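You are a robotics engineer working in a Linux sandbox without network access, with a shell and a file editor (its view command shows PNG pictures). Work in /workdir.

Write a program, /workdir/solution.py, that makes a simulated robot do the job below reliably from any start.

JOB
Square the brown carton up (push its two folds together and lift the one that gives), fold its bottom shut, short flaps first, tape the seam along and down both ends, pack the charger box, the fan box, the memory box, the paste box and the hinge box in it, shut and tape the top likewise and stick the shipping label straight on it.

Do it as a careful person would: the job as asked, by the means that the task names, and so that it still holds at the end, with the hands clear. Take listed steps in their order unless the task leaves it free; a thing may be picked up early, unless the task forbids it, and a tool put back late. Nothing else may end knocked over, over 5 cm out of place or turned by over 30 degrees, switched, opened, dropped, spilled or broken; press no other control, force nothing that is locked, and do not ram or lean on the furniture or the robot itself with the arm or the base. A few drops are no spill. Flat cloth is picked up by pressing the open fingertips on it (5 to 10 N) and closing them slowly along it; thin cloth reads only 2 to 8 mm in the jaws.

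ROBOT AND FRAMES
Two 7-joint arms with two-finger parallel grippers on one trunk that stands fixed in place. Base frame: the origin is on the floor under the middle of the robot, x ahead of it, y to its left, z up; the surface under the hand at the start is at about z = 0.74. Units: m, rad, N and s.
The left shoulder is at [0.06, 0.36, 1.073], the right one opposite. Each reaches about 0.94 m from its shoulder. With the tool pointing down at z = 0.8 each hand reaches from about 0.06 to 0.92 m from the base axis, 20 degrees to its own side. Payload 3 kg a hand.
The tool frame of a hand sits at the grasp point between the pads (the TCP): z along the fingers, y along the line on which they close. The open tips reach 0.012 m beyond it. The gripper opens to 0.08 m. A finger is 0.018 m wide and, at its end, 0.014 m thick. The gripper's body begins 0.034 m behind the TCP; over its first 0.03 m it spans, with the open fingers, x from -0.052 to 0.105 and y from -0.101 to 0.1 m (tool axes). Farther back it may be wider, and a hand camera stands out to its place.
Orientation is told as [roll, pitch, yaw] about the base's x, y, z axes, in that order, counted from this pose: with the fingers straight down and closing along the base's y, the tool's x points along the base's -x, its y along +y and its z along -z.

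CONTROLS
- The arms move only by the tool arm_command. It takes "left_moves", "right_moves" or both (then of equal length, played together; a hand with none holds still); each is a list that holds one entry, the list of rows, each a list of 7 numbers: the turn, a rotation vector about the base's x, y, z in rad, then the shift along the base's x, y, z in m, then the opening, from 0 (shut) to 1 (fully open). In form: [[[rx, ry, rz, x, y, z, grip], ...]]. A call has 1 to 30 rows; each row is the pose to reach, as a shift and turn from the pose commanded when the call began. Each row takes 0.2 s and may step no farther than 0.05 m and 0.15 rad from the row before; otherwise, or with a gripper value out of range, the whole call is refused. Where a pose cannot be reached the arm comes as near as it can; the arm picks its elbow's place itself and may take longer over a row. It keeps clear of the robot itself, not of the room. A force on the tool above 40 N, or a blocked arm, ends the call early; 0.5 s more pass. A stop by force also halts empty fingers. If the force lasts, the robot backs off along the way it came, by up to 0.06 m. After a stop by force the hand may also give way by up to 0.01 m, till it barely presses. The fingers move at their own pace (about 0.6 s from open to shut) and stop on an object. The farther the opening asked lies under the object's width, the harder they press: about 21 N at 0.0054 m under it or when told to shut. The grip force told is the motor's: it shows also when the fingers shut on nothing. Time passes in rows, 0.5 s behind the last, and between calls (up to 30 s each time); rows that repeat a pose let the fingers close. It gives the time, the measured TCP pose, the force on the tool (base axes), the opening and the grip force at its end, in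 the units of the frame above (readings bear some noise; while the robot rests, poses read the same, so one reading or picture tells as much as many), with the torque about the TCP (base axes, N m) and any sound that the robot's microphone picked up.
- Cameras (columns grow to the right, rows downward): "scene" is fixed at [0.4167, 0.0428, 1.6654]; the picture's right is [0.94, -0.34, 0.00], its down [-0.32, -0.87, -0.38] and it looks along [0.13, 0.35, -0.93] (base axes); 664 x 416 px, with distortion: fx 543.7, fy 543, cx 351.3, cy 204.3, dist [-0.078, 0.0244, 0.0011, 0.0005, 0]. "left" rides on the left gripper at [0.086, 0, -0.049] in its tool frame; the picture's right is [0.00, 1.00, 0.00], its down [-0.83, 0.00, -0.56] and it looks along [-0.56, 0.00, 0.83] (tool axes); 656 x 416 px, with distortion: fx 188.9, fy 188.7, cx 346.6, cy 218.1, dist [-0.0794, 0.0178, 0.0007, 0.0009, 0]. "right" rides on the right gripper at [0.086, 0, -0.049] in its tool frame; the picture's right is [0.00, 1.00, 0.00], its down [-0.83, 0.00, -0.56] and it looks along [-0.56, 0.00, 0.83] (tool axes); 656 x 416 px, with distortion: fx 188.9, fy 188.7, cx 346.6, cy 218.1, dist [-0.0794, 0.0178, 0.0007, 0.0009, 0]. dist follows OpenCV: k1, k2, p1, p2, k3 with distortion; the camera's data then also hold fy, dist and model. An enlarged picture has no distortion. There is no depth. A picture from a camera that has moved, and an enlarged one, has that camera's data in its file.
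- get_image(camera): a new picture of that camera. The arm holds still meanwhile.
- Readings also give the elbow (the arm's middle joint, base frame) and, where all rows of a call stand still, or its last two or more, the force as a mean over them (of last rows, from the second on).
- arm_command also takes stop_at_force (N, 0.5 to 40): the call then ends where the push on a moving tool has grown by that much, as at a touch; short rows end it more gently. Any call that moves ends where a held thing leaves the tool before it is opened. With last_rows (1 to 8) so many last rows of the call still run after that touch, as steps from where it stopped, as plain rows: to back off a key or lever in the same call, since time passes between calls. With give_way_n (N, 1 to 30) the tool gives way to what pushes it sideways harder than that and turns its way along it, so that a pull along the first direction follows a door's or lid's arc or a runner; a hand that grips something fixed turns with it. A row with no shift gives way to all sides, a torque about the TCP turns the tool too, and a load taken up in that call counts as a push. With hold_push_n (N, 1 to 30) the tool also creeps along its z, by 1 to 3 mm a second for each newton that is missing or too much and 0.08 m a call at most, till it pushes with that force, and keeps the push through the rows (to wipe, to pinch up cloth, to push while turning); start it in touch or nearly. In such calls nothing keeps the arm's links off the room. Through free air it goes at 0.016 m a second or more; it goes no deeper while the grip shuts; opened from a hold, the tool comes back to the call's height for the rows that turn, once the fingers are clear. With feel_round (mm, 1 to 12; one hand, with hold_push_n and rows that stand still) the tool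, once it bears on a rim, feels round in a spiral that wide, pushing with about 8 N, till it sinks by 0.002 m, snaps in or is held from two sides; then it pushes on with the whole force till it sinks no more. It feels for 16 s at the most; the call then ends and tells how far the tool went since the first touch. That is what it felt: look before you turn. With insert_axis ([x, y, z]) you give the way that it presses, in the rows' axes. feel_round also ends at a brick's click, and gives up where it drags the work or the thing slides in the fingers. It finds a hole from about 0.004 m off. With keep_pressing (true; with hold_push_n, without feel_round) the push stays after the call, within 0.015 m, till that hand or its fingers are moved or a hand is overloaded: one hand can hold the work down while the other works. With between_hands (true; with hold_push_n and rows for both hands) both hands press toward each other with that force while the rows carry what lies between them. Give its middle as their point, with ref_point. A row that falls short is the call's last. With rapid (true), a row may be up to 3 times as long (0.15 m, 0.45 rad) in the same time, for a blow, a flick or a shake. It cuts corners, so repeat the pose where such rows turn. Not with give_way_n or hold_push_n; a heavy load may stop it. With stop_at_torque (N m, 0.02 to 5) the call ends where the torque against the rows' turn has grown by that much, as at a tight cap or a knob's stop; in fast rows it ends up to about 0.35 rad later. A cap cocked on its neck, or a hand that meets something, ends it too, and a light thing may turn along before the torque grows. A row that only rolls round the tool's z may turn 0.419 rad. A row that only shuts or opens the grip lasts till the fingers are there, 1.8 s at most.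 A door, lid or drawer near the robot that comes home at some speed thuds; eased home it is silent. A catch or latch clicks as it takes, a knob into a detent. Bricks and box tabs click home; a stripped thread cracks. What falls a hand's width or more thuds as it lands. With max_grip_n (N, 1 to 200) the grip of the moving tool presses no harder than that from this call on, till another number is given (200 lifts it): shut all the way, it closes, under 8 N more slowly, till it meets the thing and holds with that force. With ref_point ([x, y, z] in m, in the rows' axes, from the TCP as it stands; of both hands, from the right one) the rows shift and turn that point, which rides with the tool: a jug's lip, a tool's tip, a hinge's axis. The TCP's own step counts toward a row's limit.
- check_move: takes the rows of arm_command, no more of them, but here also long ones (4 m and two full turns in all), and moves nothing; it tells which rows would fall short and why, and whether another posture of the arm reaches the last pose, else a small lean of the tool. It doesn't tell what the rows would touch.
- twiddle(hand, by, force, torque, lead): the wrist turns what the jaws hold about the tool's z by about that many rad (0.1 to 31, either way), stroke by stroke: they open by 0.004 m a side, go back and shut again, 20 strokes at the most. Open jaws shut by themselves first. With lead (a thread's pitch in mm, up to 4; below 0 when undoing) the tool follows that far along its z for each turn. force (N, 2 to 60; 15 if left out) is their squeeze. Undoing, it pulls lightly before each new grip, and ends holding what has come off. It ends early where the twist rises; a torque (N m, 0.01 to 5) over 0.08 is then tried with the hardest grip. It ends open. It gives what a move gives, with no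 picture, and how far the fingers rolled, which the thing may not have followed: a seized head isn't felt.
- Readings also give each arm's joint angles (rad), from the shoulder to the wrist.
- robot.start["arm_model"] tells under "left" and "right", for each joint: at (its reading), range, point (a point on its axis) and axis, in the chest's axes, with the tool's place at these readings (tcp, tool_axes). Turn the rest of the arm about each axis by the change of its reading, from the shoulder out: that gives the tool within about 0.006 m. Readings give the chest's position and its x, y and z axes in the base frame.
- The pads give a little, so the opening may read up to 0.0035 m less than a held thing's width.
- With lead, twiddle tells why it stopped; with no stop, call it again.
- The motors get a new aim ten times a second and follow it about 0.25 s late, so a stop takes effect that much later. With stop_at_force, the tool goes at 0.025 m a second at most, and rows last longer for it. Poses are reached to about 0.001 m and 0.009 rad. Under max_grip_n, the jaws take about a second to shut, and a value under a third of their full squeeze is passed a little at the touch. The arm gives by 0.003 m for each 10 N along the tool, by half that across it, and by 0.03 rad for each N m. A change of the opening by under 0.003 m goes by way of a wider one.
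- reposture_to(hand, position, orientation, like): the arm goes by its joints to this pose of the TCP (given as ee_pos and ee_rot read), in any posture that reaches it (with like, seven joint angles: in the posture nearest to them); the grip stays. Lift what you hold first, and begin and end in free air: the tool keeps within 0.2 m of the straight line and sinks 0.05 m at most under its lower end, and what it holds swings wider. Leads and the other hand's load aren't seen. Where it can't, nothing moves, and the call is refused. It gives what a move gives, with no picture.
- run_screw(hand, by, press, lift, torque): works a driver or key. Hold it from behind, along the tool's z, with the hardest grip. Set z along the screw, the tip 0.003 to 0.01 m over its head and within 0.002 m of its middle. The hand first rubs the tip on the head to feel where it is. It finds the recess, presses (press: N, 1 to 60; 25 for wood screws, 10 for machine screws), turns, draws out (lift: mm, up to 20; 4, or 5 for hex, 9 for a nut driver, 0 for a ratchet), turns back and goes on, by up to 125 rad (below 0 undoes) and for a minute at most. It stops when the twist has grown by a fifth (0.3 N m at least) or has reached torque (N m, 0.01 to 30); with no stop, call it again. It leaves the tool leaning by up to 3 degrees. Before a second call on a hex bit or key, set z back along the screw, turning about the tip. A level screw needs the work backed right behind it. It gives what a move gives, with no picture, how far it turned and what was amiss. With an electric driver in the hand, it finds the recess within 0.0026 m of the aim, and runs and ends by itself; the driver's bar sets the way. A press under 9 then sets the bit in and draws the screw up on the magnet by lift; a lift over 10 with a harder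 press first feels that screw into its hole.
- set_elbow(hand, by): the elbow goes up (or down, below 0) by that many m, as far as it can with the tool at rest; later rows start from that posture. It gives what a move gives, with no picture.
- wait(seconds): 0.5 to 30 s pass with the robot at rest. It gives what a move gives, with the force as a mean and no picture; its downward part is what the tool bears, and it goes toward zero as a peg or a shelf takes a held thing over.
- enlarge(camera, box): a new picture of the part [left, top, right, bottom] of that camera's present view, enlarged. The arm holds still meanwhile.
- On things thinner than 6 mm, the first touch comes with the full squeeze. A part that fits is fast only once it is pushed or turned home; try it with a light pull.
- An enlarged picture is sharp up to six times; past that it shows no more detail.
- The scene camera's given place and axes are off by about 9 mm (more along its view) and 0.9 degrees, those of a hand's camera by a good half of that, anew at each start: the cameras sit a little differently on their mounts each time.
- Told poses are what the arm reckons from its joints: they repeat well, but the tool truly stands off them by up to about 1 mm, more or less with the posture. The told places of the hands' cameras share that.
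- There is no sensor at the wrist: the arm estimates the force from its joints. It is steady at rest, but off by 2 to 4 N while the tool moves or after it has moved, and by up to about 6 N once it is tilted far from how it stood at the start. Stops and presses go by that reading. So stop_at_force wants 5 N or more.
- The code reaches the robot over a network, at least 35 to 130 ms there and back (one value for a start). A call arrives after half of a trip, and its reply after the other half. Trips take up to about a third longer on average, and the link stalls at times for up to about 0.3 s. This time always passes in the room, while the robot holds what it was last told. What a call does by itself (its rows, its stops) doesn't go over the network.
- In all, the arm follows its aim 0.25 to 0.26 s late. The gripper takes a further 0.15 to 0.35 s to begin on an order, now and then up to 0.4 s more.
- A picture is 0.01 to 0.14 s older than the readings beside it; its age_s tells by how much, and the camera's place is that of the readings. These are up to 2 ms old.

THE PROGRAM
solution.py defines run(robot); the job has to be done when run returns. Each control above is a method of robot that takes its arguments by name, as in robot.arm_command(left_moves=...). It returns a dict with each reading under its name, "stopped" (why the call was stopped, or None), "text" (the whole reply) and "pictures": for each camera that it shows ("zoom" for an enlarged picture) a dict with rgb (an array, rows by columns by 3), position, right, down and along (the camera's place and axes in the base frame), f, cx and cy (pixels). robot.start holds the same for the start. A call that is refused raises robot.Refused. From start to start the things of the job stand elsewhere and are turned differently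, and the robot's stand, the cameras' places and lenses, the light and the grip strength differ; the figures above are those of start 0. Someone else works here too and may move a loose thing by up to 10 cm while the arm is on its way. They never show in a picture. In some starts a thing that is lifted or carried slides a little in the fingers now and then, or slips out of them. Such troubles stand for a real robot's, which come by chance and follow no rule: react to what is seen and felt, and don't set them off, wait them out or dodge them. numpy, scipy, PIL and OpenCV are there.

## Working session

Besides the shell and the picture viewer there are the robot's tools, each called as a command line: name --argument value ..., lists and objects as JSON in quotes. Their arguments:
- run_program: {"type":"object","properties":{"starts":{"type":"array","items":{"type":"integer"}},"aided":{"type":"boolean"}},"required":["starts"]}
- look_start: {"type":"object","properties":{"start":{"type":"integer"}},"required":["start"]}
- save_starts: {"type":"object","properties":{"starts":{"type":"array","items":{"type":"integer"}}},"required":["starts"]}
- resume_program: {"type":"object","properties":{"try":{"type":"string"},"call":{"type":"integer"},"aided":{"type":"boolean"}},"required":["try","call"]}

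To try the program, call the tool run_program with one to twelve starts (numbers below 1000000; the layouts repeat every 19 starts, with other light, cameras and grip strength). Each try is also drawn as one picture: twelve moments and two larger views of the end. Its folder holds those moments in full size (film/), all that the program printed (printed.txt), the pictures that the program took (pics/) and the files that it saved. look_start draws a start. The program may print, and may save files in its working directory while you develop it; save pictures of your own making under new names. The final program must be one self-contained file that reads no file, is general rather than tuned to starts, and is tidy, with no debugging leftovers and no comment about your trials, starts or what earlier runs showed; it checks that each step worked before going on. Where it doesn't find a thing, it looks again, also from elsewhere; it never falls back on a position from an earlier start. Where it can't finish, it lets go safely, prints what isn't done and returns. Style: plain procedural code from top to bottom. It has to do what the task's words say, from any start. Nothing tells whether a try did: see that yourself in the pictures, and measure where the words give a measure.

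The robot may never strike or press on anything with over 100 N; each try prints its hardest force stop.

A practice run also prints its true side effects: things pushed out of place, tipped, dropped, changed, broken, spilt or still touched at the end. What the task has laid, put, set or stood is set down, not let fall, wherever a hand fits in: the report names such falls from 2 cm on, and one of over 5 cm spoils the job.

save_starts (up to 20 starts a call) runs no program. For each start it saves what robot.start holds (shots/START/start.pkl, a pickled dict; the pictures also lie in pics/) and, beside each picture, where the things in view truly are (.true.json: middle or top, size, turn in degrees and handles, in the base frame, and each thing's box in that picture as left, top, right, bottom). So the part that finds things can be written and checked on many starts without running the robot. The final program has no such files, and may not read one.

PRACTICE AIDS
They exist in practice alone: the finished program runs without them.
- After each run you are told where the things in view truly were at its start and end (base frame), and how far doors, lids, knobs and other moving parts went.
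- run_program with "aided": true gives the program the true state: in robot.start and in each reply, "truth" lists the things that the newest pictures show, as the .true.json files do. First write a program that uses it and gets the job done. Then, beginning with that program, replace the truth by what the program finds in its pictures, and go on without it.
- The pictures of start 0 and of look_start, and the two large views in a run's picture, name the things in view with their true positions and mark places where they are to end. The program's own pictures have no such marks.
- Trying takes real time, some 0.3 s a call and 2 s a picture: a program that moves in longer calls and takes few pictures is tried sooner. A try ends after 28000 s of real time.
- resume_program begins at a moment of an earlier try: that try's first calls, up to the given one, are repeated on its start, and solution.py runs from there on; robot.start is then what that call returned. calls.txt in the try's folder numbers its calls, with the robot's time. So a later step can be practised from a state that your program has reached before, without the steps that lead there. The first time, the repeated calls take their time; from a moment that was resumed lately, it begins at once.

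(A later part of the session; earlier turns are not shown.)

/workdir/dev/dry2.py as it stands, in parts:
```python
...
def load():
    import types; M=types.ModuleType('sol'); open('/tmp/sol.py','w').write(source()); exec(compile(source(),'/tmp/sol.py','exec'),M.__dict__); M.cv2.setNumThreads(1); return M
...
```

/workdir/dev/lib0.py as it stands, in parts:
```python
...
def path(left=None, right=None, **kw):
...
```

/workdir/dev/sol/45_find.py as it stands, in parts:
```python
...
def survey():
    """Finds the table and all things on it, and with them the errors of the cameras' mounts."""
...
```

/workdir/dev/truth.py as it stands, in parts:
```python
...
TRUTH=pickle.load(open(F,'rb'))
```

```bash
cd /workdir && cat dev/sol/55_tape.py dev/sol/60_pack.py dev/sol/70_label.py dev/sol/90_run.py
```

```text
# ---------------------------------------------------------------- taping

def gun_grip(height, opening, speed=0.2):
    """The right hand that high over its grip on the lying gun."""
    return placed(PLACES["gun"], {"right": (GUN_GRIP + (GUN_WIDTH / 2 + height) * Z, DOWN, opening), "speed": speed})[0]


def take_gun():
    for _ in range(TRIES):
        follow(gun_grip(0.2, 0.6), gun_grip(0.14, 0.6))
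        if not locate("gun", [take_view("right")]):
            return False
        follow(gun_grip(0.06, 0.6), gun_grip(0.035, 0.6))
        if not follow(gun_grip(0, 0.6, 0.025), stop_at_force=12):
            set_grip(0, "right")
            if abs(ROBOT["right_opening"] - 0.022) < 0.004:
                follow(gun_grip(0.02, 0, 0.05), gun_grip(0.3, 0))
                return True
            set_grip(0.6, "right")
    return False


def put_gun_back():
    follow(gun_grip(0.3, 0), gun_grip(0.025, 0))
    follow(gun_grip(0, 0, 0.012), stop_at_force=8)
    set_grip(0.6, "right")
    follow(gun_grip(0.25, 0.6))


def rolling(point, slope, lean, force, speed=0.04):
    """The gun, leaning, with its roller pressed on a point of a face whose normal rises by slope from x."""
    normal, gun = vec(cos(slope), 0, sin(slope)), axes(-Y, vec(cos(lean), 0, -sin(lean)))
    arm = gun @ (GUN_GRIP - GUN_ROLLER)
    lever = np.cross(Y, arm)
    give = force * (0.0004 * normal + 0.03 * lever * (lever @ normal))
    return {"right": (point + ROLLER * normal - give + arm, gun @ DOWN, 0), "speed": speed}


def tape_steps(end):
    """Steps that hold the flaps shut, touch the far wall, roll along the seam and down the near wall, and cut."""
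    top, wall = HINGE[end]["long"] + CARD / 2, INNER[0] / 2 + CARD
    far, near, backward = vec(wall, 0, top), vec(-wall, 0, top), turn(Z, 180) @ DOWN

    def holding(x, lean, opening):
        return [{"left": fingertip(vec(x, 0, top + height), Z, turn(Y, -lean) @ backward, opening), "speed": speed}
                for height, speed in ((0.06, 0.2), (0.012, 0.08), (-0.005, 0.012))]

    def aside(x, y, height):
        return {"left": (vec(x, y, top + height), turn(Y, 130 * y - 5) @ backward, 0.55)}

    approach = [aside(-0.04, 0.06, 0.14), *holding(-0.085, 20, 0.55),
                rolling(far + (0.035, 0, 0.06), 0, 88, 0, 0.2), rolling(far + (0.015, 0, -0.052), 0, 88, 0, 0.2)]
    touch = [rolling(far - 0.052 * Z, 0, 88, 4.5, 0.02), rolling(far - 0.044 * Z, 0, 88, 4.5)]
    roll = [rolling(far - 0.006 * Z, 0, 88, 5), *[rolling(far - (0.003, 0, 0.003), slope, 88, 5) for slope in (30, 60)],
            rolling(far - 0.006 * X, 90, 88, 9), rolling(far - 0.05 * X, 90, 88, 11),
            {"left": shifted(approach[3]["left"], vec(-0.005, 0.02, 0.025))}, aside(-0.06, 0.12, 0.07), aside(0, 0.2, 0.09),
            *[rolling(far - (0.05 + 0.171 * k) * X, 90, 88 - 50 * k, 10 - 2 * k) for k in np.arange(1, 7) / 6],
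            aside(0.06, 0.2, 0.09), *holding(0.07, -10, 0.75),
            *[rolling(near + (0.003, 0, -0.003), slope, 36, 7) for slope in (120, 150)],
            rolling(near - 0.006 * Z, 180, 35, 7), rolling(near - 0.073 * Z, 180, 35, 7)]
    return approach, touch, roll, [rolling(near - 0.073 * Z, 180, lean, 6) for lean in (42, 48, 53, 58)]


def run_tape(end):
    place = PLACES[end]
    approach, touch, roll, cuts = tape_steps(end)
    prepare({**gun_grip(0.25, 0.6), **placed(place, approach[0])[0]}, gun_grip(0, 0), gun_grip(0.3, 0),
            *placed(place, *approach, *touch, *roll, *cuts), but=["gun"])
    if not take_gun():
        find("gun")
        return
    follow(*placed(place, *approach))
    for deeper in (0, 0.002, 0.004, 0.006):
        if "rip" in follow(*placed(moved(place, -deeper * X), *touch)):
            break

    # The touch tells where the far wall is.
    position, tool = pose_now("right")
    roller = position + tool @ DOWN @ (GUN_ROLLER - GUN_GRIP)
    place = moved(place, ((roller - at(place, (INNER[0] / 2 + CARD) * X)) @ turn(Z, place[2])[:, 0] - ROLLER) * X)
    follow(*placed(place, *roll))
    for cut in placed(place, *cuts):
        if "snap" in follow(cut):
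            break
    back = shifted(AIM["right"], -0.02 * X)
    follow({"right": back, "speed": 0.04},
           {"left": shifted(AIM["left"], vec(0, 0.1, 0.15)), "right": shifted(back, vec(0, -0.05, 0.18))})
    put_gun_back()
    PLACES[end] = vec(*place[:6], 90, 90)


def tape_shut(end):
    find(end)
    for _ in range(TRIES):
        run_tape(end)
        if not flaps_up(find(end), end, "long", 53) and PLACES[end][6:].min() > 75:
            return
    raise Trouble("the tape does not hold the flaps")


# ---------------------------------------------------------------- packing

# Per box: its place along the carton, the height of what it lies on, and the hand's roll and tilt.
# Two go to the ends first; the others make a pile in the middle, which leaves the short flaps room.
PACKING = {"memory": (0.045, 0.007, 24, 20), "paste": (-0.036, 0.006, -24, 20), "charger": (0.002, 0.0055, 0, 20),
           "fan": (0.001, 0.0335, 0, 8), "hinge": (0, 0.0555, 0, 8)}


def box_path(place, yaw, tilt, roll):
    """Poses from high above a box down to the grip, with the hand turned by yaw from the box's length."""
    askew = abs(wrap(yaw, 180 if place[3] > place[4] else 90))
    opening = (place[4] / cos(askew) + 0.018 * sin(askew) + 0.014) / 0.08
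    tool = turn(Z, place[2] + yaw) @ turn(X, roll) @ turn(Y, tilt) @ DOWN
    grip = at(place, (0, 0, place[5] + 0.002))
    return [(grip + height * Z, tool, opening) for height in (0.22, 0.12, 0.06, 0.02, 0)]


def plan_pick(name):
    """The hand and the turn of it that reach a box with the most room."""
    place, blocks = PLACES[name], obstacles(name)
    period = 180 if place[3] > place[4] else 90
    grips = [grip for grip in itertools.product(range(0, 360, 15), (-16, -4, 8, 20, 32), (0, -10, 10, -20, 20))
             if abs(wrap(grip[0], period)) <= 45 and box_path(place, *grip)[0][2] <= 1
             and abs(grip[1] - PACKING[name][3]) < 26 and abs(grip[2] - PACKING[name][2]) < 26]
    costs = []
    for yaw, tilt, roll in grips:
        body, fingers = hand_room(box_path(place, yaw, tilt, roll), blocks)
        costs.append(8 * lack(body.min(), 0.015) + 4 * lack(fingers.min(), 0.005)
                     + 0.02 * abs(wrap(yaw, period)) + 0.03 * abs(tilt - 8) + 0.1 * abs(roll))
    plans = []
    few = np.argsort(costs)[:24]
    for hand in SIDE:
        reach = postures(hand, [box_path(place, *grips[i])[::2] for i in few], blocks)[0].min(1)
        plans += [(costs[i] + cost, hand, grips[i]) for i, cost in zip(few, reach)]
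    cost, hand, grip = min(plans)
    require(cost < 25, f"no hand reaches the {name} box")
    return hand, grip


def holds(hand, name):
    return abs(ROBOT[hand + "_opening"] - PLACES[name][4]) < 0.006


def pick(name):
    """Lifts a box; gives the hand and the box's corners in the tool's frame, or None if it has to be tried anew."""
    hand, grip = plan_pick(name)
    place = PLACES[name]
    path = [{hand: pose} for pose in box_path(place, *grip)]
    park(*[other for other in SIDE if other != hand])
    prepare(*path, but=[name])
    follow(path[2])
    seen = locate(name, [take_view(hand)])
    period = 180 if place[3] > place[4] else 90
    turned = wrap(PLACES[name][2] - place[2], period)
    if seen and distance(place, PLACES[name]) < 0.008 and abs(turned) < 8:
        place = vec(*PLACES[name][:2], place[2] + turned, *place[3:])
        path = [{hand: pose} for pose in box_path(place, *grip)]
        follow(path[3])
        if not follow(dict(path[4], speed=0.025), stop_at_force=10):
            set_grip(0, hand)
            if holds(hand, name):
                follow({hand: shifted(path[3][hand], 0, 0), "speed": 0.06}, {hand: shifted(path[0][hand], 0, 0)})
                position, tool, _ = path[4][hand]
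                return hand, (shape(name, place + (0, 0, wrap(grip[0], period), 0, 0, 0))[0] - position) @ tool
            set_grip(path[4][hand][2], hand)
    follow(path[0])
    return None


def put_in(name, hand, corners):
    along, floor, roll, tilt = PACKING[name]
    tool = turn(X, roll) @ turn(Y, tilt) @ DOWN
    down = vec(-0.00025 * tilt, along, floor + 0.001 - (corners @ tool.T)[:, 2].min())
    frame = PLACES["top"][:3] - (0, 0, 90)
    path = placed(frame, *[{hand: (down + height * Z, tool, 0), "speed": speed}
                           for height, speed in ((0.25 - down[2], 0.2), (0.07, 0.2), (0.015, 0.05), (0, 0.015))])
    prepare(*path, but=[name])
    follow(*path[:3])
    require(holds(hand, name), f"the {name} box slipped out of the fingers")
    follow(path[3], stop_at_force=8)
    opening = (PLACES[name][4] + 0.016) / 0.08
    set_grip(opening, hand)
    follow({hand: shifted(path[0][hand], 0, opening)})


def pack(name):
    station = PLACES["top"][:3]
    for _ in range(TRIES + 2):
        if not locate(name, move_carton("top", station)):
            find(name)
        held = pick(name)
        if held:
            put_in(name, *held)
            del PLACES[name]
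            return
    raise Trouble(f"the {name} box cannot be gripped")


# ---------------------------------------------------------------- the label

def label_pose(point, pitch, swing, side, opening):
    """Jaws that lie in a plane pitched down along x, turned in it by swing, with their foremost corner at a point."""
    plane = turn(Y, pitch)
    reach = 0.009 * abs(sin(swing)) + TIP * cos(swing)
    return point - reach * plane[:, 0], plane @ turn(Z, swing) @ axes(X, side * Y), opening


def peel_path(pitch, swing, side):
    """Poses that take the label's overhanging end between the jaws, bend it up and lift it off the feeder."""
    bend = vec(-LABEL[0] / 6, 0, FEEDER[2])
    pinch = bend + 0.001 * Z - LABEL_GRIP * turn(Y, pitch)[:, 0]
    points = [(bend + (-0.044, 0, 0.13), 0.4), (bend + (-0.044, 0, 0.06), 0.4), (bend + (-0.044, 0, 0.004), 0.4),
              (bend - 0.019 * X, 0.4), (pinch, 0.4), (pinch, 0), (pinch + 0.18 * Z, 0)]
    return [placed(PLACES["label"], {"left": label_pose(point, pitch, swing, side, opening)})[0]["left"]
            for point, opening in points]


def lay_path(swing, side):
    """Poses that set the label's free end on the carton, roll it down and slide the jaws off it."""
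    end = LABEL_SPOT + (LABEL[0] / 2, 0, 0.0005)
    keys = ((0.1, 53, 40, 0, 0), (0.02, 53, 40, 0, 0), (0, 53, 40, 0, 0), (0, 40, 42, 0, 0), (0, 30, 50, 0, 0),
            (0, 20, 58, 0, 0), (0, 10, 65, 0, 0), (0, 3, 70, 0, 0), (0, 3, 70, 0.12, 0), (0, 3, 70, 0.12, 0),
            (0, 3, 70, 0.12, 0.03), (0.08, 3, 70, 0.12, 0.04))
    return [placed(PLACES["top"], {"left": label_pose(
        end + height * Z - LABEL[0] * 2 / 3 * turn(Y, slope)[:, 0] - (LABEL_GRIP + back) * turn(Y, pitch)[:, 0],
        pitch, swing, side, opening)})[0]["left"] for height, slope, pitch, opening, back in keys]


def plan_label():
    """The hand and the turn of it that suit both taking and laying the label best."""
    blocks = obstacles("label")
    turns = list(itertools.product(range(-60, 61, 20), (-1, 1)))
    plans = []
    for hand in SIDE:
        lay = postures(hand, [lay_path(*choice)[:8:2] for choice in turns], blocks)[0].min(1)
        for pitch in (30, 40, 50):
            paths = [peel_path(pitch, *choice) for choice in turns]
            peel = postures(hand, [path[::2] for path in paths], blocks)[0].min(1)
            for (swing, side), path, cost in zip(turns, paths, lay + peel):
                cost += 8 * lack(hand_room(path, blocks)[0].min(), 0.015) + 0.01 * abs(swing) + 0.1 * abs(pitch - 40)
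                cost += 8 * lack(hand_room(lay_path(swing, side), blocks)[0].min(), 0.01)
                plans.append((cost, hand, pitch, swing, side))
    require(min(plans)[0] < 25, "no hand reaches the label")
    return min(plans)[1:]


def take_label():
    """Peels the label off the feeder; gives the hand and how it is turned."""
    for _ in range(TRIES):
        hand, pitch, swing, side = plan_label()
        place = PLACES["label"]
        path = [{hand: pose, "speed": 0.08} for pose in peel_path(pitch, swing, side)]
        park(*[other for other in SIDE if other != hand])
        prepare(*path, but=["label"])
        follow(*path[:5])
        set_grip(0, hand)
        follow(dict(path[-1], speed=0.04))
        if shows([take_view(other) for other in SIDE if other != hand], "label", shape("label", place)) < 0.6:
            return hand, swing, side
        set_grip(0.4, hand)
        find("label")
    raise Trouble("the label does not come off the feeder")


def stick_label():
    views = find("top")
    if not locate("label", views + look(*LOOKS[1])):
        find("label")
    PLACES["feeder"] = PLACES["label"]
    hand, swing, side = take_label()
    path = [{hand: pose, "speed": 0.03} for pose in lay_path(swing, side)]
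    prepare(*path, but=["label"])
    follow(*path)

    carton = PLACES["top"]
    PLACES["label"] = vec(*moved(carton, LABEL_SPOT)[:3], LABEL_SPOT[2])
    presses = placed(carton, *[{hand: fingertip(LABEL_SPOT + (x, 0, height), Z, DOWN, 0.3), "speed": speed}
                               for x in (0.038, 0, -0.038) for height, speed in ((0.01, 0.1), (-0.003, 0.01), (0.012, 0.05))])
    above = {hand: shifted(presses[0][hand], 0.1 * Z)}
    prepare(above, *presses, but=["label"])
    follow(*presses, above)
    find("label")
    require(abs(wrap(PLACES["label"][2] - carton[2], 180)) < 5, "the label is not straight")


# ---------------------------------------------------------------- the job

def let_go():
    """Lowers what a hand still holds till it touches, opens the hands and lifts them clear."""
    for hand in SIDE:
        try:
            AIM[hand] = (*pose_now(hand), AIM[hand][2])
            if AIM[hand][2] == 0 and ROBOT[hand + "_opening"] > 0.01:
                follow({hand: shifted(AIM[hand], (TABLE + 0.02 - AIM[hand][0][2]) * Z), "speed": 0.025}, stop_at_force=8)
            set_grip(1, hand)
            follow({hand: shifted(AIM[hand], 0.12 * Z), "speed": 0.1})
        except (Trouble, ROBOT["link"].Refused) as trouble:
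            print(f"The {hand} hand could not get clear: {trouble}")


def run(robot):
    for state in (ROBOT, CAMERAS, PLACES):
        state.clear()
    ROBOT.update(robot.start, link=robot)
    for hand in SIDE:
        model_arm(hand, robot.start)
        AIM[hand] = (*pose_now(hand), 1.0)

    jobs = [("finding the things", survey), ("squaring the carton up", square_up),
            ("folding the bottom", fold_shut, "bottom"), ("taping the bottom", tape_shut, "bottom"),
            ("turning the carton over", open_for_packing),
            *[(f"packing the {name} box", pack, name) for name in PACKING],
            ("folding the top", fold_shut, "top"), ("taping the top", tape_shut, "top"),
            ("sticking the label on", stick_label)]
    for done, (_, job, *arguments) in enumerate(jobs):
        try:
            job(*arguments)
        except (Trouble, robot.Refused) as trouble:
            let_go()
            print(f"Stopped: {trouble}. Not done: {', '.join(job[0] for job in jobs[done:])}.")
            return
    print("The carton is packed, taped and labelled.")
```

```bash
cd /workdir && cat dev/dry2.py dev/dry_stubs.py dev/ed.py dev/truth.py; cat /tmp/pp.py; cat dev/tail.py dev/mk.sh dev/last.sh
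```

```text
"""dry run of dev/sol on layouts with stubbed perception: dry2.py 0,1,2 [v] [jobs substring]"""
import os; os.environ['OMP_NUM_THREADS']='1'; os.environ['OPENBLAS_NUM_THREADS']='1'
import sys,glob,pickle,time,inspect,traceback; sys.path.insert(0,'/workdir/dev')
import numpy as np
from truth import TRUTH
from multiprocessing import Pool
np.set_printoptions(precision=2,suppress=True,linewidth=220)
def source(): return ''.join(open(f).read() for f in sorted(glob.glob('/workdir/dev/sol/*.py')))
def load():
    import types; M=types.ModuleType('sol'); open('/tmp/sol.py','w').write(source()); exec(compile(source(),'/tmp/sol.py','exec'),M.__dict__); M.cv2.setNumThreads(1); return M
LOW=('call','follow','prepare','travel','set_grip','<listcomp>','<lambda>','run')
class Fake:
    class Refused(Exception): pass
    def __init__(s,M,layout,verbose):
        s.M=M; s.start=pickle.load(open('/workdir/shots/%d/start.pkl'%layout,'rb')); s.verbose=verbose; s.t=0; s.n=0; s.W={}; s.out=[]
        s.q={h:np.array([s.start[h+'_joint angles']],float) for h in M.SIDE}; s.cmd={h:(np.array(s.start[h+'_ee_pos']),M.DOWN) for h in M.SIDE}; s.g={h:1. for h in M.SIDE}
    def where(s):
        f=sys._getframe(); st=[]
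        while f:
            if f.f_code.co_filename=='/tmp/sol.py' and f.f_code.co_name not in LOW: st.append((f.f_code.co_name,f.f_locals,f.f_lineno))
            f=f.f_back
        return st
    def reply(s):
        M=s.M; r={'stopped':None,'time_s':s.t,'heard':'rip, snap' if not s.verbose else 'rip'}; st=s.where(); fn=st[0][0] if st else ''
        for h in s.q:
            p,R=s.cmd[h]; o=s.g[h]*.08
            if o==0: o={'move_carton':.003,'take_gun':.022}.get(fn,M.PLACES[st[0][1]['name']][4] if fn in('pick','put_in') else 0)
            r.update({h+'_ee_pos':list(p),h+'_ee_rot':list(M.Rotation.from_matrix(R@M.DOWN).as_euler('xyz')),h+'_joint angles':list(s.q[h][0]),h+'_force':[0,8*M.SIDE[h],0],h+'_opening':o})
        return r
    def check(s,tag=''):
        M=s.M; st=s.where(); key=(st[0][0]+':'+str(st[0][1].get('end',st[0][1].get('name',st[0][1].get('kind',''))))[:3]) if st else '-'
        if s.verbose: key+=':%d'%st[0][2]
        W=s.W.setdefault(key+tag,{})
        def put(k,v,lim):
            if v<lim and v<W.get(k,9): W[k]=v
        B={h:M.arm_balls(h,s.q[h])[0] for h in s.q}
        for h in B:
            a=M.ARMS[h]; m=np.minimum(s.q[h][0]-a['range'][:,0],a['range'][:,1]-s.q[h][0]); put(h[0]+'.q%d'%(m.argmin()+1),m.min(),.08)
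            if 'table' not in M.PLACES: continue
            fixed=M.obstacles(*[n for n in M.PLACES if n!='table']); obs={'table':fixed[:1],'wall':fixed[1:2],'equip':fixed[2:]}
            for n in M.PLACES:
                if n not in('table','label') and not (n=='gun' and s.g['right']==0 and h=='right') and not(st and n==st[0][1].get('name')): obs[n]=M.obstacles(*[k for k in M.PLACES if k!=n])
            for n,b in obs.items():
                for part,sel in (('arm',(a['link']>0)&(a['link']<7)),('hand',a['link']==7)):
                    if part=='hand' and n in M.HINGE and not key.startswith(('pick','put_in','take_gun','look','park','put_gun','take_label')) and not tag: continue
                    if n in('flat',*M.HINGE) and key.startswith(('stand_up','turn_over','move_c','draw_flat','push_f')) and not tag: continue
                    put('%s.%s/%s'%(h[0],part,n),float(M.clearance(B[h][sel],a['radius'][sel],b)),.012 if part=='arm' else .006)
            far,near=a['link']>=5,a['link']==0; put(h[0]+'.self',M.ball_gap(B[h][far],a['radius'][far],B[h][near],a['radius'][near]),.03)
        put('arms',M.ball_gap(B['left'],M.ARMS['left']['radius'],B['right'],M.ARMS['right']['radius']),.03)
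    def arm_command(s,left_moves=None,right_moves=None,**kw):
        M=s.M; Rot=M.Rotation; s.n+=1; mv={h:np.array(m[0]) for h,m in (('left',left_moves),('right',right_moves)) if m}; base=dict(s.cmd)
        for h,m in mv.items():
            d=np.diff(np.vstack([np.zeros(6),m[:,:6]]),axis=0); Rs=Rot.from_rotvec(np.vstack([np.zeros(3),m[:,:3]]))
            assert not(len(m)>30 or np.linalg.norm(d[:,3:],axis=1).max()>.05 or (Rs[1:]*Rs[:-1].inv()).magnitude().max()>.15 or m[:,6].min()<0 or m[:,6].max()>1),'rows'
        N=len(next(iter(mv.values())))
        for i in range(N):
            for h,m in mv.items():
                p=base[h][0]+m[i,3:6]; R=Rot.from_rotvec(m[i,:3]).as_matrix()@base[h][1]; s.g[h]=m[i,6]
                s.q[h],e=M.solve_joints(h,s.q[h],p,R,4); s.cmd[h]=(p,R)
                if e[0]>0.003: W=s.W.setdefault(s.where()[0][0]+' SHORT',{}); W[h]=max(W.get(h,0),e[0])
            if (N-1-i)%3==0: s.check()
            s.t+=.2
        s.t+=.7; return s.reply()
    def reposture_to(s,hand,position,orientation,like):
        M=s.M; s.n+=1; R=M.Rotation.from_euler('xyz',orientation).as_matrix()@M.DOWN; p=np.array(position); q0=s.q[hand]
        q,e=M.solve_joints(hand,np.array([like]),p,R,20)
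        for k in np.linspace(0,1,8)[1:]: s.q[hand]=q0+(q-q0)*k; s.check('~')
        if s.verbose: s.out.append('   %s %s q %s'%(s.where()[0][0],hand,q[0]))
        s.cmd[hand]=(p,R); s.t+=1+abs(q-q0).max(); return s.reply()
    def wait(s,seconds): s.n+=1; s.t+=seconds; return s.reply()
def truth_places(M,layout):
    T=TRUTH[layout]; v=M.vec; P={'table':v(T['gun'][0]+.148,T['gun'][1]+.301,0)}
    P['leaflet']=M.moved(v(*T['leaflet']),(-.0965,0,0)) if 'leaflet' in T else P['table']+(.105,0,0)
    P.update(gun=v(*T['gun']),label=v(*T['label'],.075),feeder=v(*T['label'],.075),flat=v(*T['flat']))
    for n in M.BOXES: P[n]=v(*T[n],*M.BOXES[n])
    return P
def one(layout):
    M=load(); R=Fake(M,layout,'v' in sys.argv[2:]); t=time.time()
    def survey():
        M.PLACES.update(truth_places(M,layout))
        for pose in M.LOOKS[1:]+M.LOOKS[:1]: M.look(*pose)
    M.survey=survey; M.take_view=lambda *a,**k:None; M.locate=lambda *a,**k:True; M.shows=lambda *a,**k:0; M.print=lambda *a:R.out.append(str(a[0])[:150])
    exec(open('/workdir/dev/dry_stubs.py').read(),M.__dict__)
    try: M.run(R)
    except Exception: R.out.append(traceback.format_exc()[-900:])
    o=['  %s: %s'%(k,' '.join('%s %.0f'%(n,v*1000) for n,v in W.items())) for k,W in R.W.items() if W and not any(x in k for x in os.environ.get('HIDE','@').split(','))]
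    return '\n'.join(['== %d: %d calls, %.0f s sim, cpu %.0f'%(layout,R.n,R.t,time.time()-t)]+o+[x for x in R.out if 'The carton is packed' not in x])
if __name__=='__main__':
    L=range(19) if sys.argv[1]=='all' else [int(x) for x in sys.argv[1].split(',')]
    with Pool(2) as P: print('\n'.join(P.map(one,L,1)))
_bp=best_place; _ps=plan_squaring; _pl=plan_label; _pp=plan_pick; _o=[]
def _rel(p): return '(%.3f,%.3f,%d)'%tuple(p-spot(0,0))
def best_place(*a): p=_bp(*a); _o.append(_rel(p)); return p
def plan_squaring(): p=_ps(); _o.append(_rel(p[0])+'%+d%+d'%tuple(p[1].values())); return p
def plan_pick(n,*a): p=_pp(n,*a); _o.append('%s:%s%d,%d,%d'%(n[0],p[0][0],*p[1][:3])); return p
def plan_label(): p=_pl(); print('  '+' '.join(_o[:5])); print('  '+' '.join(_o[5:])+' '+str(p)); return p
import glob
def sub(a,b,n=1):
    fs=[f for f in sorted(glob.glob('/workdir/dev/sol/*.py')) if a in open(f).read()]
    assert len(fs)==1,(fs,a[:80]); s=open(fs[0]).read(); assert n==0 or s.count(a)==n,(s.count(a),a[:80]); open(fs[0],'w').write(s.replace(a,b))
def func(name,text):
    """replace top-level function name by text ('' deletes)"""
    import re
    for f in sorted(glob.glob('/workdir/dev/sol/*.py')):
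        s=open(f).read(); m=re.search(r'^def %s\(.*?(?=\n\n\n|\n\Z)'%name,s,re.S|re.M)
        if m:
            t=text.strip('\n'); open(f,'w').write(s[:m.start()]+t+s[m.end():] if t else s[:m.start()].rstrip('\n')+s[m.end():]); return
    raise KeyError(name)
"""TRUTH[layout][name] = (x, y, yaw) in the solution's own conventions"""
import json,glob,pickle,os,numpy as np
F='/workdir/dev/truth.pkl'
def build():
    out={}
    for s in range(19):
        T={}
        for f in glob.glob('/workdir/shots/%d/**/*.true.json'%s,recursive=True):
            d=json.load(open(f)); d=d if isinstance(d,list) else d.get('things',d)
            for t in d: T[t['name']]=t
        if s<12:
            for v in pickle.load(open('/workdir/runs/024_start%d/survey.pkl'%s,'rb')):
                for t in v['truth']: T[t['name']]=t
        o={}
        for n in ('charger','fan','memory','paste','hinge'):
            if n+' box' in T: t=T[n+' box']; o[n]=(*t['centre'][:2],t['yaw'])
        t=T['red tape gun']; o['gun']=(*t['centre'][:2],t['yaw'])
        t=T['shipping label']; o['label']=(*t['centre'][:2],t['yaw']+90)
        t=T['brown carton inside']; a=np.radians(t['yaw']+90); o['flat']=(t['top'][0]+.04*np.cos(a)+.075*np.sin(a),t['top'][1]+.04*np.sin(a)-.075*np.cos(a),t['yaw']+90)
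        if 'carton leaflet' in T: t=T['carton leaflet']; o['leaflet']=(*t['centre'][:2],t['yaw']+90)
        out[s]=o
    out[13]['leaflet']=(.912,.099,-5)
    pickle.dump(out,open(F,'wb'))
if not os.path.exists(F): build()
TRUTH=pickle.load(open(F,'rb'))
import sys; sys.path.insert(0,'/workdir/dev'); L=int(sys.argv[1]); name=sys.argv[2]; sys.argv=['x','13']
from dry2 import *
import itertools
M=load(); R=Fake(M,L,False); M.ROBOT.update(R.start,link=R)
for h in M.SIDE: M.model_arm(h,R.start); M.AIM[h]=(*M.pose_now(h),1.)
P=M.PLACES; P.update(truth_places(M,L)); del P['flat']; P['top']=M.vec(*M.spot(.085,-.03,90),0,-45,-45,-41,-41)
for n in M.PACKING:
    if n==name: break
    del P[n]
np.set_printoptions(precision=3); print(P[name],P['leaflet']); np.set_printoptions(precision=2)
G=[g for g in itertools.product(range(0,360,15),(-28,-16,-4,8,20,32,44),(0,-10,10,-20,20)) if abs(M.wrap(g[0],180))<=45]
b=M.obstacles(name); paths=[M.box_path(P[name],*g) for g in G]; hr=np.array([[x.min() for x in M.hand_room(p,b)] for p in paths])
c,t=M.postures('right',[p[::2] for p in paths],b); tot=c.min(1)+8*M.lack(hr[:,0],.015)
for i in np.argsort(tot)[:10]: print(G[i],'%.1f'%c[i].min(),hr[i]*1000,t[i,c[i].argmin(),-1])

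_run = run
def run(robot):
    try: _run(robot)
    except RuntimeError as e: log('ABORT', e)
#!/bin/bash
cd /workdir; cat dev/lib.py dev/steps.py dev/exp.py dev/tail.py > solution.py; python3 -m py_compile solution.py
#!/bin/bash
# show log of newest run and montage of its own pictures: last.sh [cols] [scale]
cd /workdir; R=$(ls -d runs/* | tail -1); echo $R
if [ -z "$Q" ]; then sed 's/ q \[[^]]*\]//' $R/log.txt; else cat $R/log.txt; fi | grep -v inside | cut -c1-${W:-190}
python3 dev/mont.py v/a.png ${1:-3} ${2:-0.8} $(ls $R/pics/*.png | grep -v /000_ | tail -${N:-18}); date
```

```bash
cd /workdir && ls runs | tail -8; R=runs/031*; ls $R $R/film | head -50; head -c 1500 $R/printed.txt; echo; head -5 $R/calls.txt; du -sh runs; df -h /workdir | tail -1; cat dev/mont.py; cat dev/vtest.py
```

```text
024_start9
025_start13
026_start13
027_start13
028_start13
029_start13
030_start13
031_start13
runs/031_start13:
calls.txt
film
film.png
log.txt
pics
printed.txt
solution.py

runs/031_start13/film:
00_449s.png
01_449s.png
02_474s.png
03_474s.png
04_474s.png
05_500s.png
06_500s.png
07_528s.png
08_528s.png
09_528s.png
10_551s.png
11_551s.png

1 1.9 s arm_command
2 3.3 s arm_command
3 4.8 s arm_command
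4 7.8 s arm_command
5 9.0 s arm_command
416M	runs
/dev/vda        252G  1.9G   80G   3% /
import sys,cv2,numpy as np,glob,os
# usage: mont.py out cols scale files...  (hand pictures are turned upright with suffix :r)
out,cols,sc=sys.argv[1],int(sys.argv[2]),float(sys.argv[3])
ims=[]
for f in sys.argv[4:]:
    r=f.endswith(':r'); f=f[:-2] if r else f
    for g in sorted(glob.glob(f)):
        i=cv2.imread(g)
        if r: i=i[::-1,::-1]
        W,H=int(664*sc),int(416*sc); k=min(W/i.shape[1],H/i.shape[0])
        i=cv2.resize(i,None,fx=k,fy=k,interpolation=cv2.INTER_AREA if k<1 else cv2.INTER_CUBIC)
        c=np.zeros((H,W,3),np.uint8); c[:i.shape[0],:i.shape[1]]=i[:H,:W]
        cv2.putText(c,os.path.basename(g)[:-4],(3,14),0,0.5,(0,0,0),3);cv2.putText(c,os.path.basename(g)[:-4],(3,14),0,0.5,(0,255,255),1)
        ims.append(c)
while len(ims)%cols: ims.append(ims[0]*0)
cv2.imwrite(out,np.vstack([np.hstack(ims[k:k+cols]) for k in range(0,len(ims),cols)]))
import sys,pickle,time,glob; sys.path.insert(0,'/workdir/dev')
import numpy as np, kin
from truth import TRUTH
from multiprocessing import Pool
np.set_printoptions(precision=1,suppress=True,linewidth=220)
def load():
    G={}; exec(''.join(open('/workdir/dev/sol/'+f).read() for f in ('10_base.py','20_arm.py','40_vision.py')),G); G['cv2'].setNumThreads(1); return type('M',(),{k:staticmethod(v) if callable(v) else v for k,v in G.items() if k[0]!='_'})
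def views(M,s):
    st=pickle.load(open('/workdir/shots/%d/start.pkl'%s,'rb')); V=pickle.load(open('/workdir/runs/024_start%d/survey.pkl'%s,'rb'))[:8]; out=[]
    for h in M.SIDE: M.model_arm(h,st)
    for i,v in enumerate(V):
        for w in V[i//2*2:i//2*2+2]:
            h=w['hand']; p,R=w['pose'][:2]; M.ROBOT.update({h+'_ee_pos':p,h+'_ee_rot':M.Rotation.from_matrix(R@M.DOWN).as_euler('xyz'),h+'_opening':.08,h+'_joint angles':kin.ik(h,p,R,[0,0,0,2.3,0,.8,-1.],bias=0)[0]})
        M.ROBOT['link']=type('L',(),{'get_image':staticmethod(lambda camera:{'pictures':{camera:v}})}); out.append(M.take_view(v['hand']))
    return out
def draw(M,v,things,k=2):
    cv2=M.cv2; im=cv2.resize(np.clip(v['rgb'],0,255).astype(np.uint8)[:,:,::-1],None,fx=k,fy=k,interpolation=cv2.INTER_CUBIC); im[cv2.resize(v['free'],None,fx=k,fy=k)<.5,1]//=2
    for n,p in things.items():
        for part in M.shape(n,p):
            h=cv2.convexHull(M.project(v,part).astype(np.float32),returnPoints=False)[:,0]; P=np.vstack([np.linspace(part[a],part[b],6) for a,b in zip(h,np.roll(h,-1))])
            cv2.polylines(im,[np.round(((M.project(v,P)+.5)*k-.5)*16).astype(np.int32)],True,(255,255,0),1,cv2.LINE_AA,4)
    return im
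def one(s):
    M=load(); V=views(M,s); T=TRUTH[s]; t=time.time(); vec=M.vec; P=M.PLACES
    P['table']=M.search(V[:4],'table',vec(.7,.15,0),.2,[0]); P['table']=M.fit(V[:4],{'table':P['table']})['table'][0]; tb=P['table']
    P['leaflet']=M.search(V,'leaflet',tb+vec(.1,0,0),.12,np.arange(-12,13,3))
    for n in ('gun','label','flat',*M.BOXES):
        yaws=np.arange(0,180,10) if n in M.BOXES else np.arange(-40,41,5)
        P[n]=M.search(V[:4],n,vec(tb[0]-.05,tb[1],0,*M.BOXES.get(n,())),.4,yaws)
    t1=time.time(); o='%d '%s
    R=M.fit(V,{n:M.PLACES[n] for n in ('label',*M.BOXES)},True)
    for n in ('gun','flat','leaflet','table'): R.update(M.fit(V,{n:M.PLACES[n]}))
    for n,(p,q) in R.items():
        o+=' %s %s q%d'%(n[:3],'%.0f,%.0f,%.0f'%(*(p[:2]-T[n][:2])*1000,M.wrap(p[2]-T[n][2],90 if n=='fan' else 180)) if n in T else '(%.3f,%.3f,%.0f)'%(p[0]-T['gun'][0]+.552,p[1]-T['gun'][1]-.161,p[2]),q*100)
    if s==int(sys.argv[1]): M.cv2.imwrite('/workdir/v/b.png',draw(M,V[int(sys.argv[2])],{n:r[0] for n,r in R.items()}))
    return o+' | %.0f+%.0fs'%(t1-t,time.time()-t1)
if __name__=='__main__':
    with Pool(2) as P: print('\n'.join(P.map(one,range(12))))
```

```bash
cd /workdir && python3 - <<'E'
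import pickle,sys
sys.path.insert(0,'dev')
from truth import TRUTH
for s in range(19):
    T=TRUTH[s]; E=T['gun'][0]+.148-.35; Ty=T['gun'][1]+.301
    print(s,'E %.2f Ty %.2f'%(E,Ty),' '.join('%s(%.2f,%.2f,%d)'%(n[:3],v[0]-E,v[1]-Ty,v[2]) for n,v in T.items() if n!='gun'))
v=pickle.load(open('runs/024_start1/survey.pkl','rb'))
print(v[0].keys())
for t in v[0]['truth']: print(t)
E
cat dev/lib.py | head -80
```

```text
0 E 0.35 Ty 0.24 cha(0.34,0.24,-118) fan(0.32,0.11,-119) mem(0.34,0.01,-87) pas(0.42,0.10,101) hin(0.34,-0.11,-57) lab(0.07,0.29,15) fla(0.16,0.02,4) lea(0.57,0.07,-3)
1 E 0.35 Ty 0.14 cha(0.37,0.26,28) fan(0.35,0.10,-88) mem(0.35,-0.00,-89) pas(0.31,-0.11,-92) hin(0.38,-0.15,-15) lab(0.17,0.30,0) fla(0.16,0.00,0) lea(0.55,0.00,0)
2 E 0.35 Ty 0.14 cha(0.37,0.32,0) fan(0.41,0.02,-39) mem(0.33,0.24,98) pas(0.41,-0.10,-91) hin(0.33,-0.14,-13) lab(0.14,0.30,-25) fla(0.17,-0.02,-16) lea(0.58,0.07,0)
3 E 0.40 Ty 0.14 cha(0.32,0.29,147) fan(0.34,0.12,-81) mem(0.34,0.02,110) pas(0.35,-0.09,50) hin(0.47,-0.19,-116) lab(0.13,0.29,-13) fla(0.15,-0.03,-9) lea(0.55,0.10,-3)
4 E 0.40 Ty 0.14 cha(0.32,0.29,-117) fan(0.35,0.10,-88) mem(0.40,0.00,82) pas(0.38,-0.10,-27) hin(0.33,0.16,160) lab(0.17,0.30,0) fla(0.16,0.00,0) lea(0.55,0.00,0)
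5 E 0.25 Ty 0.19 cha(0.33,0.23,109) fan(0.37,0.11,170) mem(0.30,0.04,-85) pas(0.40,-0.03,90) hin(0.39,-0.13,50) lab(0.16,0.27,-2) fla(0.13,-0.03,13) lea(0.56,-0.03,0)
6 E 0.35 Ty 0.14 cha(0.33,0.25,0) fan(0.38,0.10,-53) mem(0.34,-0.01,-86) pas(0.41,-0.02,-90) hin(0.31,-0.13,-23) lab(0.10,0.29,-9) fla(0.14,-0.05,-21) lea(0.56,0.00,1)
7 E 0.35 Ty 0.14 cha(0.28,0.31,-50) fan(0.40,0.09,-162) mem(0.35,-0.00,-89) pas(0.41,-0.04,90) hin(0.42,-0.14,84) lab(0.07,0.28,-10) fla(0.20,-0.04,13) lea(0.57,0.04,-3)
8 E 0.35 Ty 0.14 cha(0.31,0.10,88) fan(0.38,0.06,-175) mem(0.36,-0.03,-15) pas(0.36,-0.11,3) hin(0.36,-0.16,-13) lab(0.20,0.30,-13) fla(0.13,-0.01,-6) lea(0.56,-0.10,4)
9 E 0.35 Ty 0.19 cha(0.34,0.24,-115) fan(0.37,0.07,-127) mem(0.33,-0.02,9) pas(0.34,-0.10,-24) hin(0.39,-0.17,1) lab(0.19,0.30,-6) fla(0.16,0.02,-12) lea(0.56,0.06,0)
10 E 0.35 Ty 0.14 cha(0.40,0.24,171) fan(0.34,0.10,-162) mem(0.38,-0.00,-178) pas(0.30,-0.03,-91) hin(0.41,-0.10,13) lab(0.09,0.31,4) fla(0.14,-0.01,15) lea(0.58,0.03,0)
11 E 0.40 Ty 0.19 cha(0.34,0.24,-105) fan(0.32,0.11,-64) mem(0.37,-0.02,-79) pas(0.34,-0.10,26) hin(0.32,-0.17,-9) lab(0.19,0.32,-14) fla(0.12,-0.02,-4) lea(0.52,-0.00,0)
12 E 0.30 Ty 0.19 cha(0.34,0.29,-15) fan(0.33,0.18,-165) mem(0.31,-0.06,101) pas(0.34,0.06,35) hin(0.41,-0.15,34) lab(0.13,0.27,6) fla(0.13,-0.02,-2)
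13 E 0.35 Ty 0.14 cha(0.36,0.27,-72) fan(0.39,0.08,-98) mem(0.32,0.00,-83) pas(0.39,-0.04,-70) hin(0.38,-0.15,29) lab(0.13,0.32,-2) fla(0.15,-0.05,21) lea(0.56,-0.04,-5)
14 E 0.35 Ty 0.19 cha(0.36,0.22,-103) fan(0.38,0.09,148) mem(0.35,-0.01,-89) pas(0.35,-0.09,-2) hin(0.36,-0.16,21) lab(0.17,0.30,0) fla(0.16,0.00,0)
15 E 0.35 Ty 0.14 cha(0.38,0.27,30) fan(0.39,0.11,142) mem(0.37,0.01,80) pas(0.39,-0.08,-5) hin(0.29,-0.14,90) lab(0.18,0.27,6) fla(0.14,-0.06,-22)
16 E 0.30 Ty 0.19 cha(0.36,0.23,-121) fan(0.35,0.09,-88) mem(0.33,-0.02,-121) pas(0.35,-0.09,-2) hin(0.35,-0.15,0) lab(0.17,0.30,0) fla(0.16,0.00,0)
17 E 0.45 Ty 0.14 cha(0.32,0.26,93) fan(0.35,0.10,-81) mem(0.36,-0.01,178) pas(0.36,-0.08,-15) hin(0.38,-0.14,1) lab(0.15,0.29,0) fla(0.18,0.01,3)
18 E 0.35 Ty 0.14 cha(0.42,0.25,-170) fan(0.29,0.22,-16) mem(0.41,0.05,-109) pas(0.32,-0.03,22) hin(0.40,-0.17,10) lab(0.16,0.31,2) fla(0.13,-0.04,0)
dict_keys(['position', 'right', 'down', 'along', 'f', 'cx', 'cy', 'fy', 'dist', 'model', 'age_s', 'rgb', 'hand', 'pose', 'truth'])
{'name': 'charger box', 'centre': [0.722, 0.395, 0.755], 'size': [0.09, 0.048, 0.03], 'yaw': 28.0, 'tilt': 0, 'foot_top_z': [0.74, 0.77]}
{'name': 'brown carton inside', 'top': [0.473, 0.215, 0.818], 'size': [0.208, 0.138], 'yaw': -90.0}
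{'name': 'fan box', 'centre': [0.698, 0.235, 0.751], 'size': [0.055, 0.055, 0.022], 'yaw': -88.0, 'tilt': 0, 'foot_top_z': [0.74, 0.762]}
{'name': 'memory box', 'centre': [0.698, 0.135, 0.749], 'size': [0.08, 0.042, 0.018], 'yaw': -89.0, 'tilt': 0, 'foot_top_z': [0.74, 0.758]}
{'name': 'paste box', 'centre': [0.659, 0.029, 0.752], 'size': [0.07, 0.026, 0.024], 'yaw': -92.0, 'tilt': 0, 'foot_top_z': [0.74, 0.764]}
{'name': 'hinge box', 'centre': [0.731, -0.008, 0.752], 'size': [0.075, 0.034, 0.024], 'yaw': -15.0, 'tilt': 0, 'foot_top_z': [0.74, 0.764]}
{'name': 'shipping label', 'centre': [0.523, 0.44, 0.815], 'size': [0.076, 0.114, 0.0], 'yaw': -90.0, 'tilt': 0, 'foot_top_z': [0.814, 0.816]}
{'name': 'label feeder', 'centre': [0.549, 0.44, 0.777], 'size': [0.12, 0.118, 0.075], 'yaw': -90.0, 'tilt': 0, 'foot_top_z': [0.74, 0.815]}
{'name': 'red tape gun', 'centre': [0.552, -0.161, 0.769], 'size': [0.307, 0.125, 0.058], 'yaw': 10.0, 'tilt': 0, 'foot_top_z': [0.74, 0.798], 'handles': [[0.463, -0.194, 0.769]]}
{'name': 'brown carton left bottom flap', 'centre': [0.433, 0.25, 0.748], 'handles': [[0.403, 0.226, 0.749]], 'moves': 'turns', 'axis': [0.0, -1.0, 0.03], 'pivot': [0.471, 0.25, 0.748], 'now': 0.0, 'shut_open': [90.0, 0.0]}
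{'name': 'brown carton left wall', 'centre': [0.513, 0.25, 0.748], 'moves': 'turns', 'axis': [-1.0, 0.0, 0.0], 'pivot': [0.513, 0.175, 0.749], 'now': 2.0, 'shut_open': [90.0, 0.0]}
{'name': 'brown carton front bottom flap', 'centre': [0.429, 0.215, 0.742], 'handles': [[0.399, 0.251, 0.742]], 'moves': 'turns', 'axis': [0.0, 1.0, 0.0], 'pivot': [0.467, 0.215, 0.742], 'now': 0.0, 'shut_open': [90.0, 0.0]}
{'name': 'brown carton left top flap', 'centre': [0.593, 0.25, 0.748], 'handles': [[0.623, 0.25, 0.748]], 'moves': 'turns', 'axis': [0.0, 1.0, -0.03], 'pivot': [0.555, 0.25, 0.748], 'now': 0.0, 'shut_open': [90.0, 0.0]}
{'name': 'brown carton back bottom flap', 'centre': [0.429, 0.065, 0.751], 'handles': [[0.399, 0.029, 0.751]], 'moves': 'turns', 'axis': [0.0, -1.0, 0.0], 'pivot': [0.467, 0.065, 0.751], 'now': 0.0, 'shut_open': [90.0, 0.0]}
{'name': 'brown carton back wall', 'centre': [0.513, 0.065, 0.751], 'moves': 'turns', 'axis': [-1.0, 0.0, 0.0], 'pivot': [0.513, -0.045, 0.749], 'now': 178.0, 'shut_open': [90.0, 0.0]}
{'name': 'brown carton front top flap', 'centre': [0.597, 0.215, 0.742], 'handles': [[0.627, 0.215, 0.742]], 'moves': 'turns', 'axis': [0.0, -1.0, 0.0], 'pivot': [0.559, 0.215, 0.742], 'now': 0.0, 'shut_open': [90.0, 0.0]}
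import numpy as np, cv2, pickle, json
from scipy.spatial.transform import Rotation as Rot
np.set_printoptions(precision=4, suppress=True, linewidth=200)
R0 = np.diag([-1., 1., -1.])
A = lambda *v: np.array(v, float)
X, Y, Z = np.eye(3)
def rv(v): return Rot.from_rotvec(np.asarray(v, float)).as_matrix()
def Rx(d): return rv([np.radians(d), 0, 0])
def Ry(d): return rv([0, np.radians(d), 0])
def Rz(d): return rv([0, 0, np.radians(d)])
def sind(d): return np.sin(np.radians(d))
def cosd(d): return np.cos(np.radians(d))
def unit(v):
    v = np.asarray(v, float); return v / np.linalg.norm(v)
def frame(z, y):
    z = unit(z); y = np.asarray(y, float); y = unit(y - z * (y @ z))
    return np.column_stack([np.cross(y, z), y, z])
def aim(z, x):
    return frame(z, np.cross(z, x))
S = {}; CMD = {}; HANDS = ('left', 'right')
LOG = open('log.txt', 'w')
def log(*a):
    print(*a, file=LOG, flush=True)
def take(r):
    S['r'] = r; S['n'] = S.get('n', -1) + 1
    for h in HANDS:
        if h + '_ee_pos' in r:
            S[h] = (np.array(r[h + '_ee_pos']), Rot.from_euler('xyz', r[h + '_ee_rot']).as_matrix() @ R0)
            S['q' + h] = np.array(r[h + '_joint angles']); S['F' + h] = np.array(r[h + '_force']); S['o' + h] = r[h + '_opening']
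    return r
def init(robot, grips=None, n=0):
    S['robot'] = robot; take(robot.start); S['n'] = n
    if 'left' not in S: take(robot.wait(seconds=0.5))
    for i, h in enumerate(HANDS):
        CMD[h] = (*S[h], (0 if S['r'][h + '_grasp_force'] > 3 else min(1, S['o' + h] / 0.08)) if grips is None else grips[i])
def sync(h): CMD[h] = (*S[h], CMD[h][2])
def move(left=None, right=None, v=0.2, w=0.7, **kw):
    T = {h: (t if isinstance(t, list) else [t]) for h, t in (('left', left), ('right', right)) if t is not None}
    m = max(len(t) for t in T.values()); last = dict(CMD); rows = {h: [] for h in T}
    for k in range(m):
        D = {}; n = 1
        for h, L in T.items():
            t = L[min(k, len(L) - 1)]; p, R, g = last[h]
            t = (np.array(t[0], float), t[1], t[2] if len(t) > 2 else g)
            d = t[0] - p; o = Rot.from_matrix(t[1] @ R.T).as_rotvec(); D[h] = (p, R, d, o, t[2]); last[h] = t
            n = max(n, int(np.ceil(max(np.linalg.norm(d) / (v * .2), np.linalg.norm(o) / (w * .2)) - 1e-6)))
        for h, (p, R, d, o, g) in D.items():
            rows[h] += [(p + d * i / n, rv(o * i / n) @ R, g) for i in range(1, n + 1)]
    N = len(next(iter(rows.values())))
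    for s in range(0, N, 30):
        a = {}
        for h in T:
            p, R, g = CMD[h]
            a[h + '_moves'] = [[[*map(float, Rot.from_matrix(t[1] @ R.T).as_rotvec()), *map(float, t[0] - p), float(t[2])] for t in rows[h][s:s + 30]]]
        r = take(S['robot'].arm_command(**a, **kw))
        for h in T:
            t = rows[h][s:s + 30][-1]; CMD[h] = t
            e = S[h][0] - t[0]; ea = np.linalg.norm(Rot.from_matrix(t[1] @ S[h][1].T).as_rotvec())
            log('#%d t%.0f' % (S['n'], r['time_s']), h[0], 'p', S[h][0], 'err', np.round(e * 1000, 1), '%.1f' % np.degrees(ea), 'F', r[h + '_force'], 'o', r[h + '_opening'], 'q', np.round(S['q' + h], 2), r['stopped'] or '')
            if r['stopped'] or np.linalg.norm(e) > 0.015 or ea > 0.1 or 'hold_push_n' in kw or 'give_way_n' in kw: sync(h)
        for k in r:
            if not any(x in k for x in ('_ee_', '_force', 'torque', 'opening', 'joint', 'elbow', 'chest', 'truth', 'pictures', 'text', 'time_s', 'stopped', 'stops so', 'mean force', 'hardest press')): log('    ', k, r[k])
        if any('out of reach' in k for k in r) or (r['stopped'] and 'stop_at_force' not in kw): raise RuntimeError('move failed')
        if r['stopped']: break
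    return r
def rel(h, d, g=None):
    p, R, g0 = CMD[h]; return (p + np.array(d, float), R, g0 if g is None else g)
def grip(h, g, **kw):
    return move(**{h: [rel(h, [0, 0, 0], g)] * 2}, **kw)
def camlook(pos, at, right):
    al = unit(np.array(at) - np.array(pos)); rt = np.array(right, float); rt = unit(rt - al * (rt @ al)); dn = np.cross(al, rt)
    C = np.column_stack([rt, dn, al]); Ct = np.column_stack([[0, 1, 0], [-.8276, 0, -.5613], [-.5613, 0, .8276]])
    R = Rot.from_matrix(C @ Ct.T).as_matrix()
    return (np.array(pos) - R @ np.array([0.086, 0, -0.049]), R)
TR = {}
def dry(): return getattr(S['robot'], 'dry', None) is True
def pic(*cams, show='carton'):
    if dry(): S['n'] += len(cams); return
    T = {}
    for c in cams:
```

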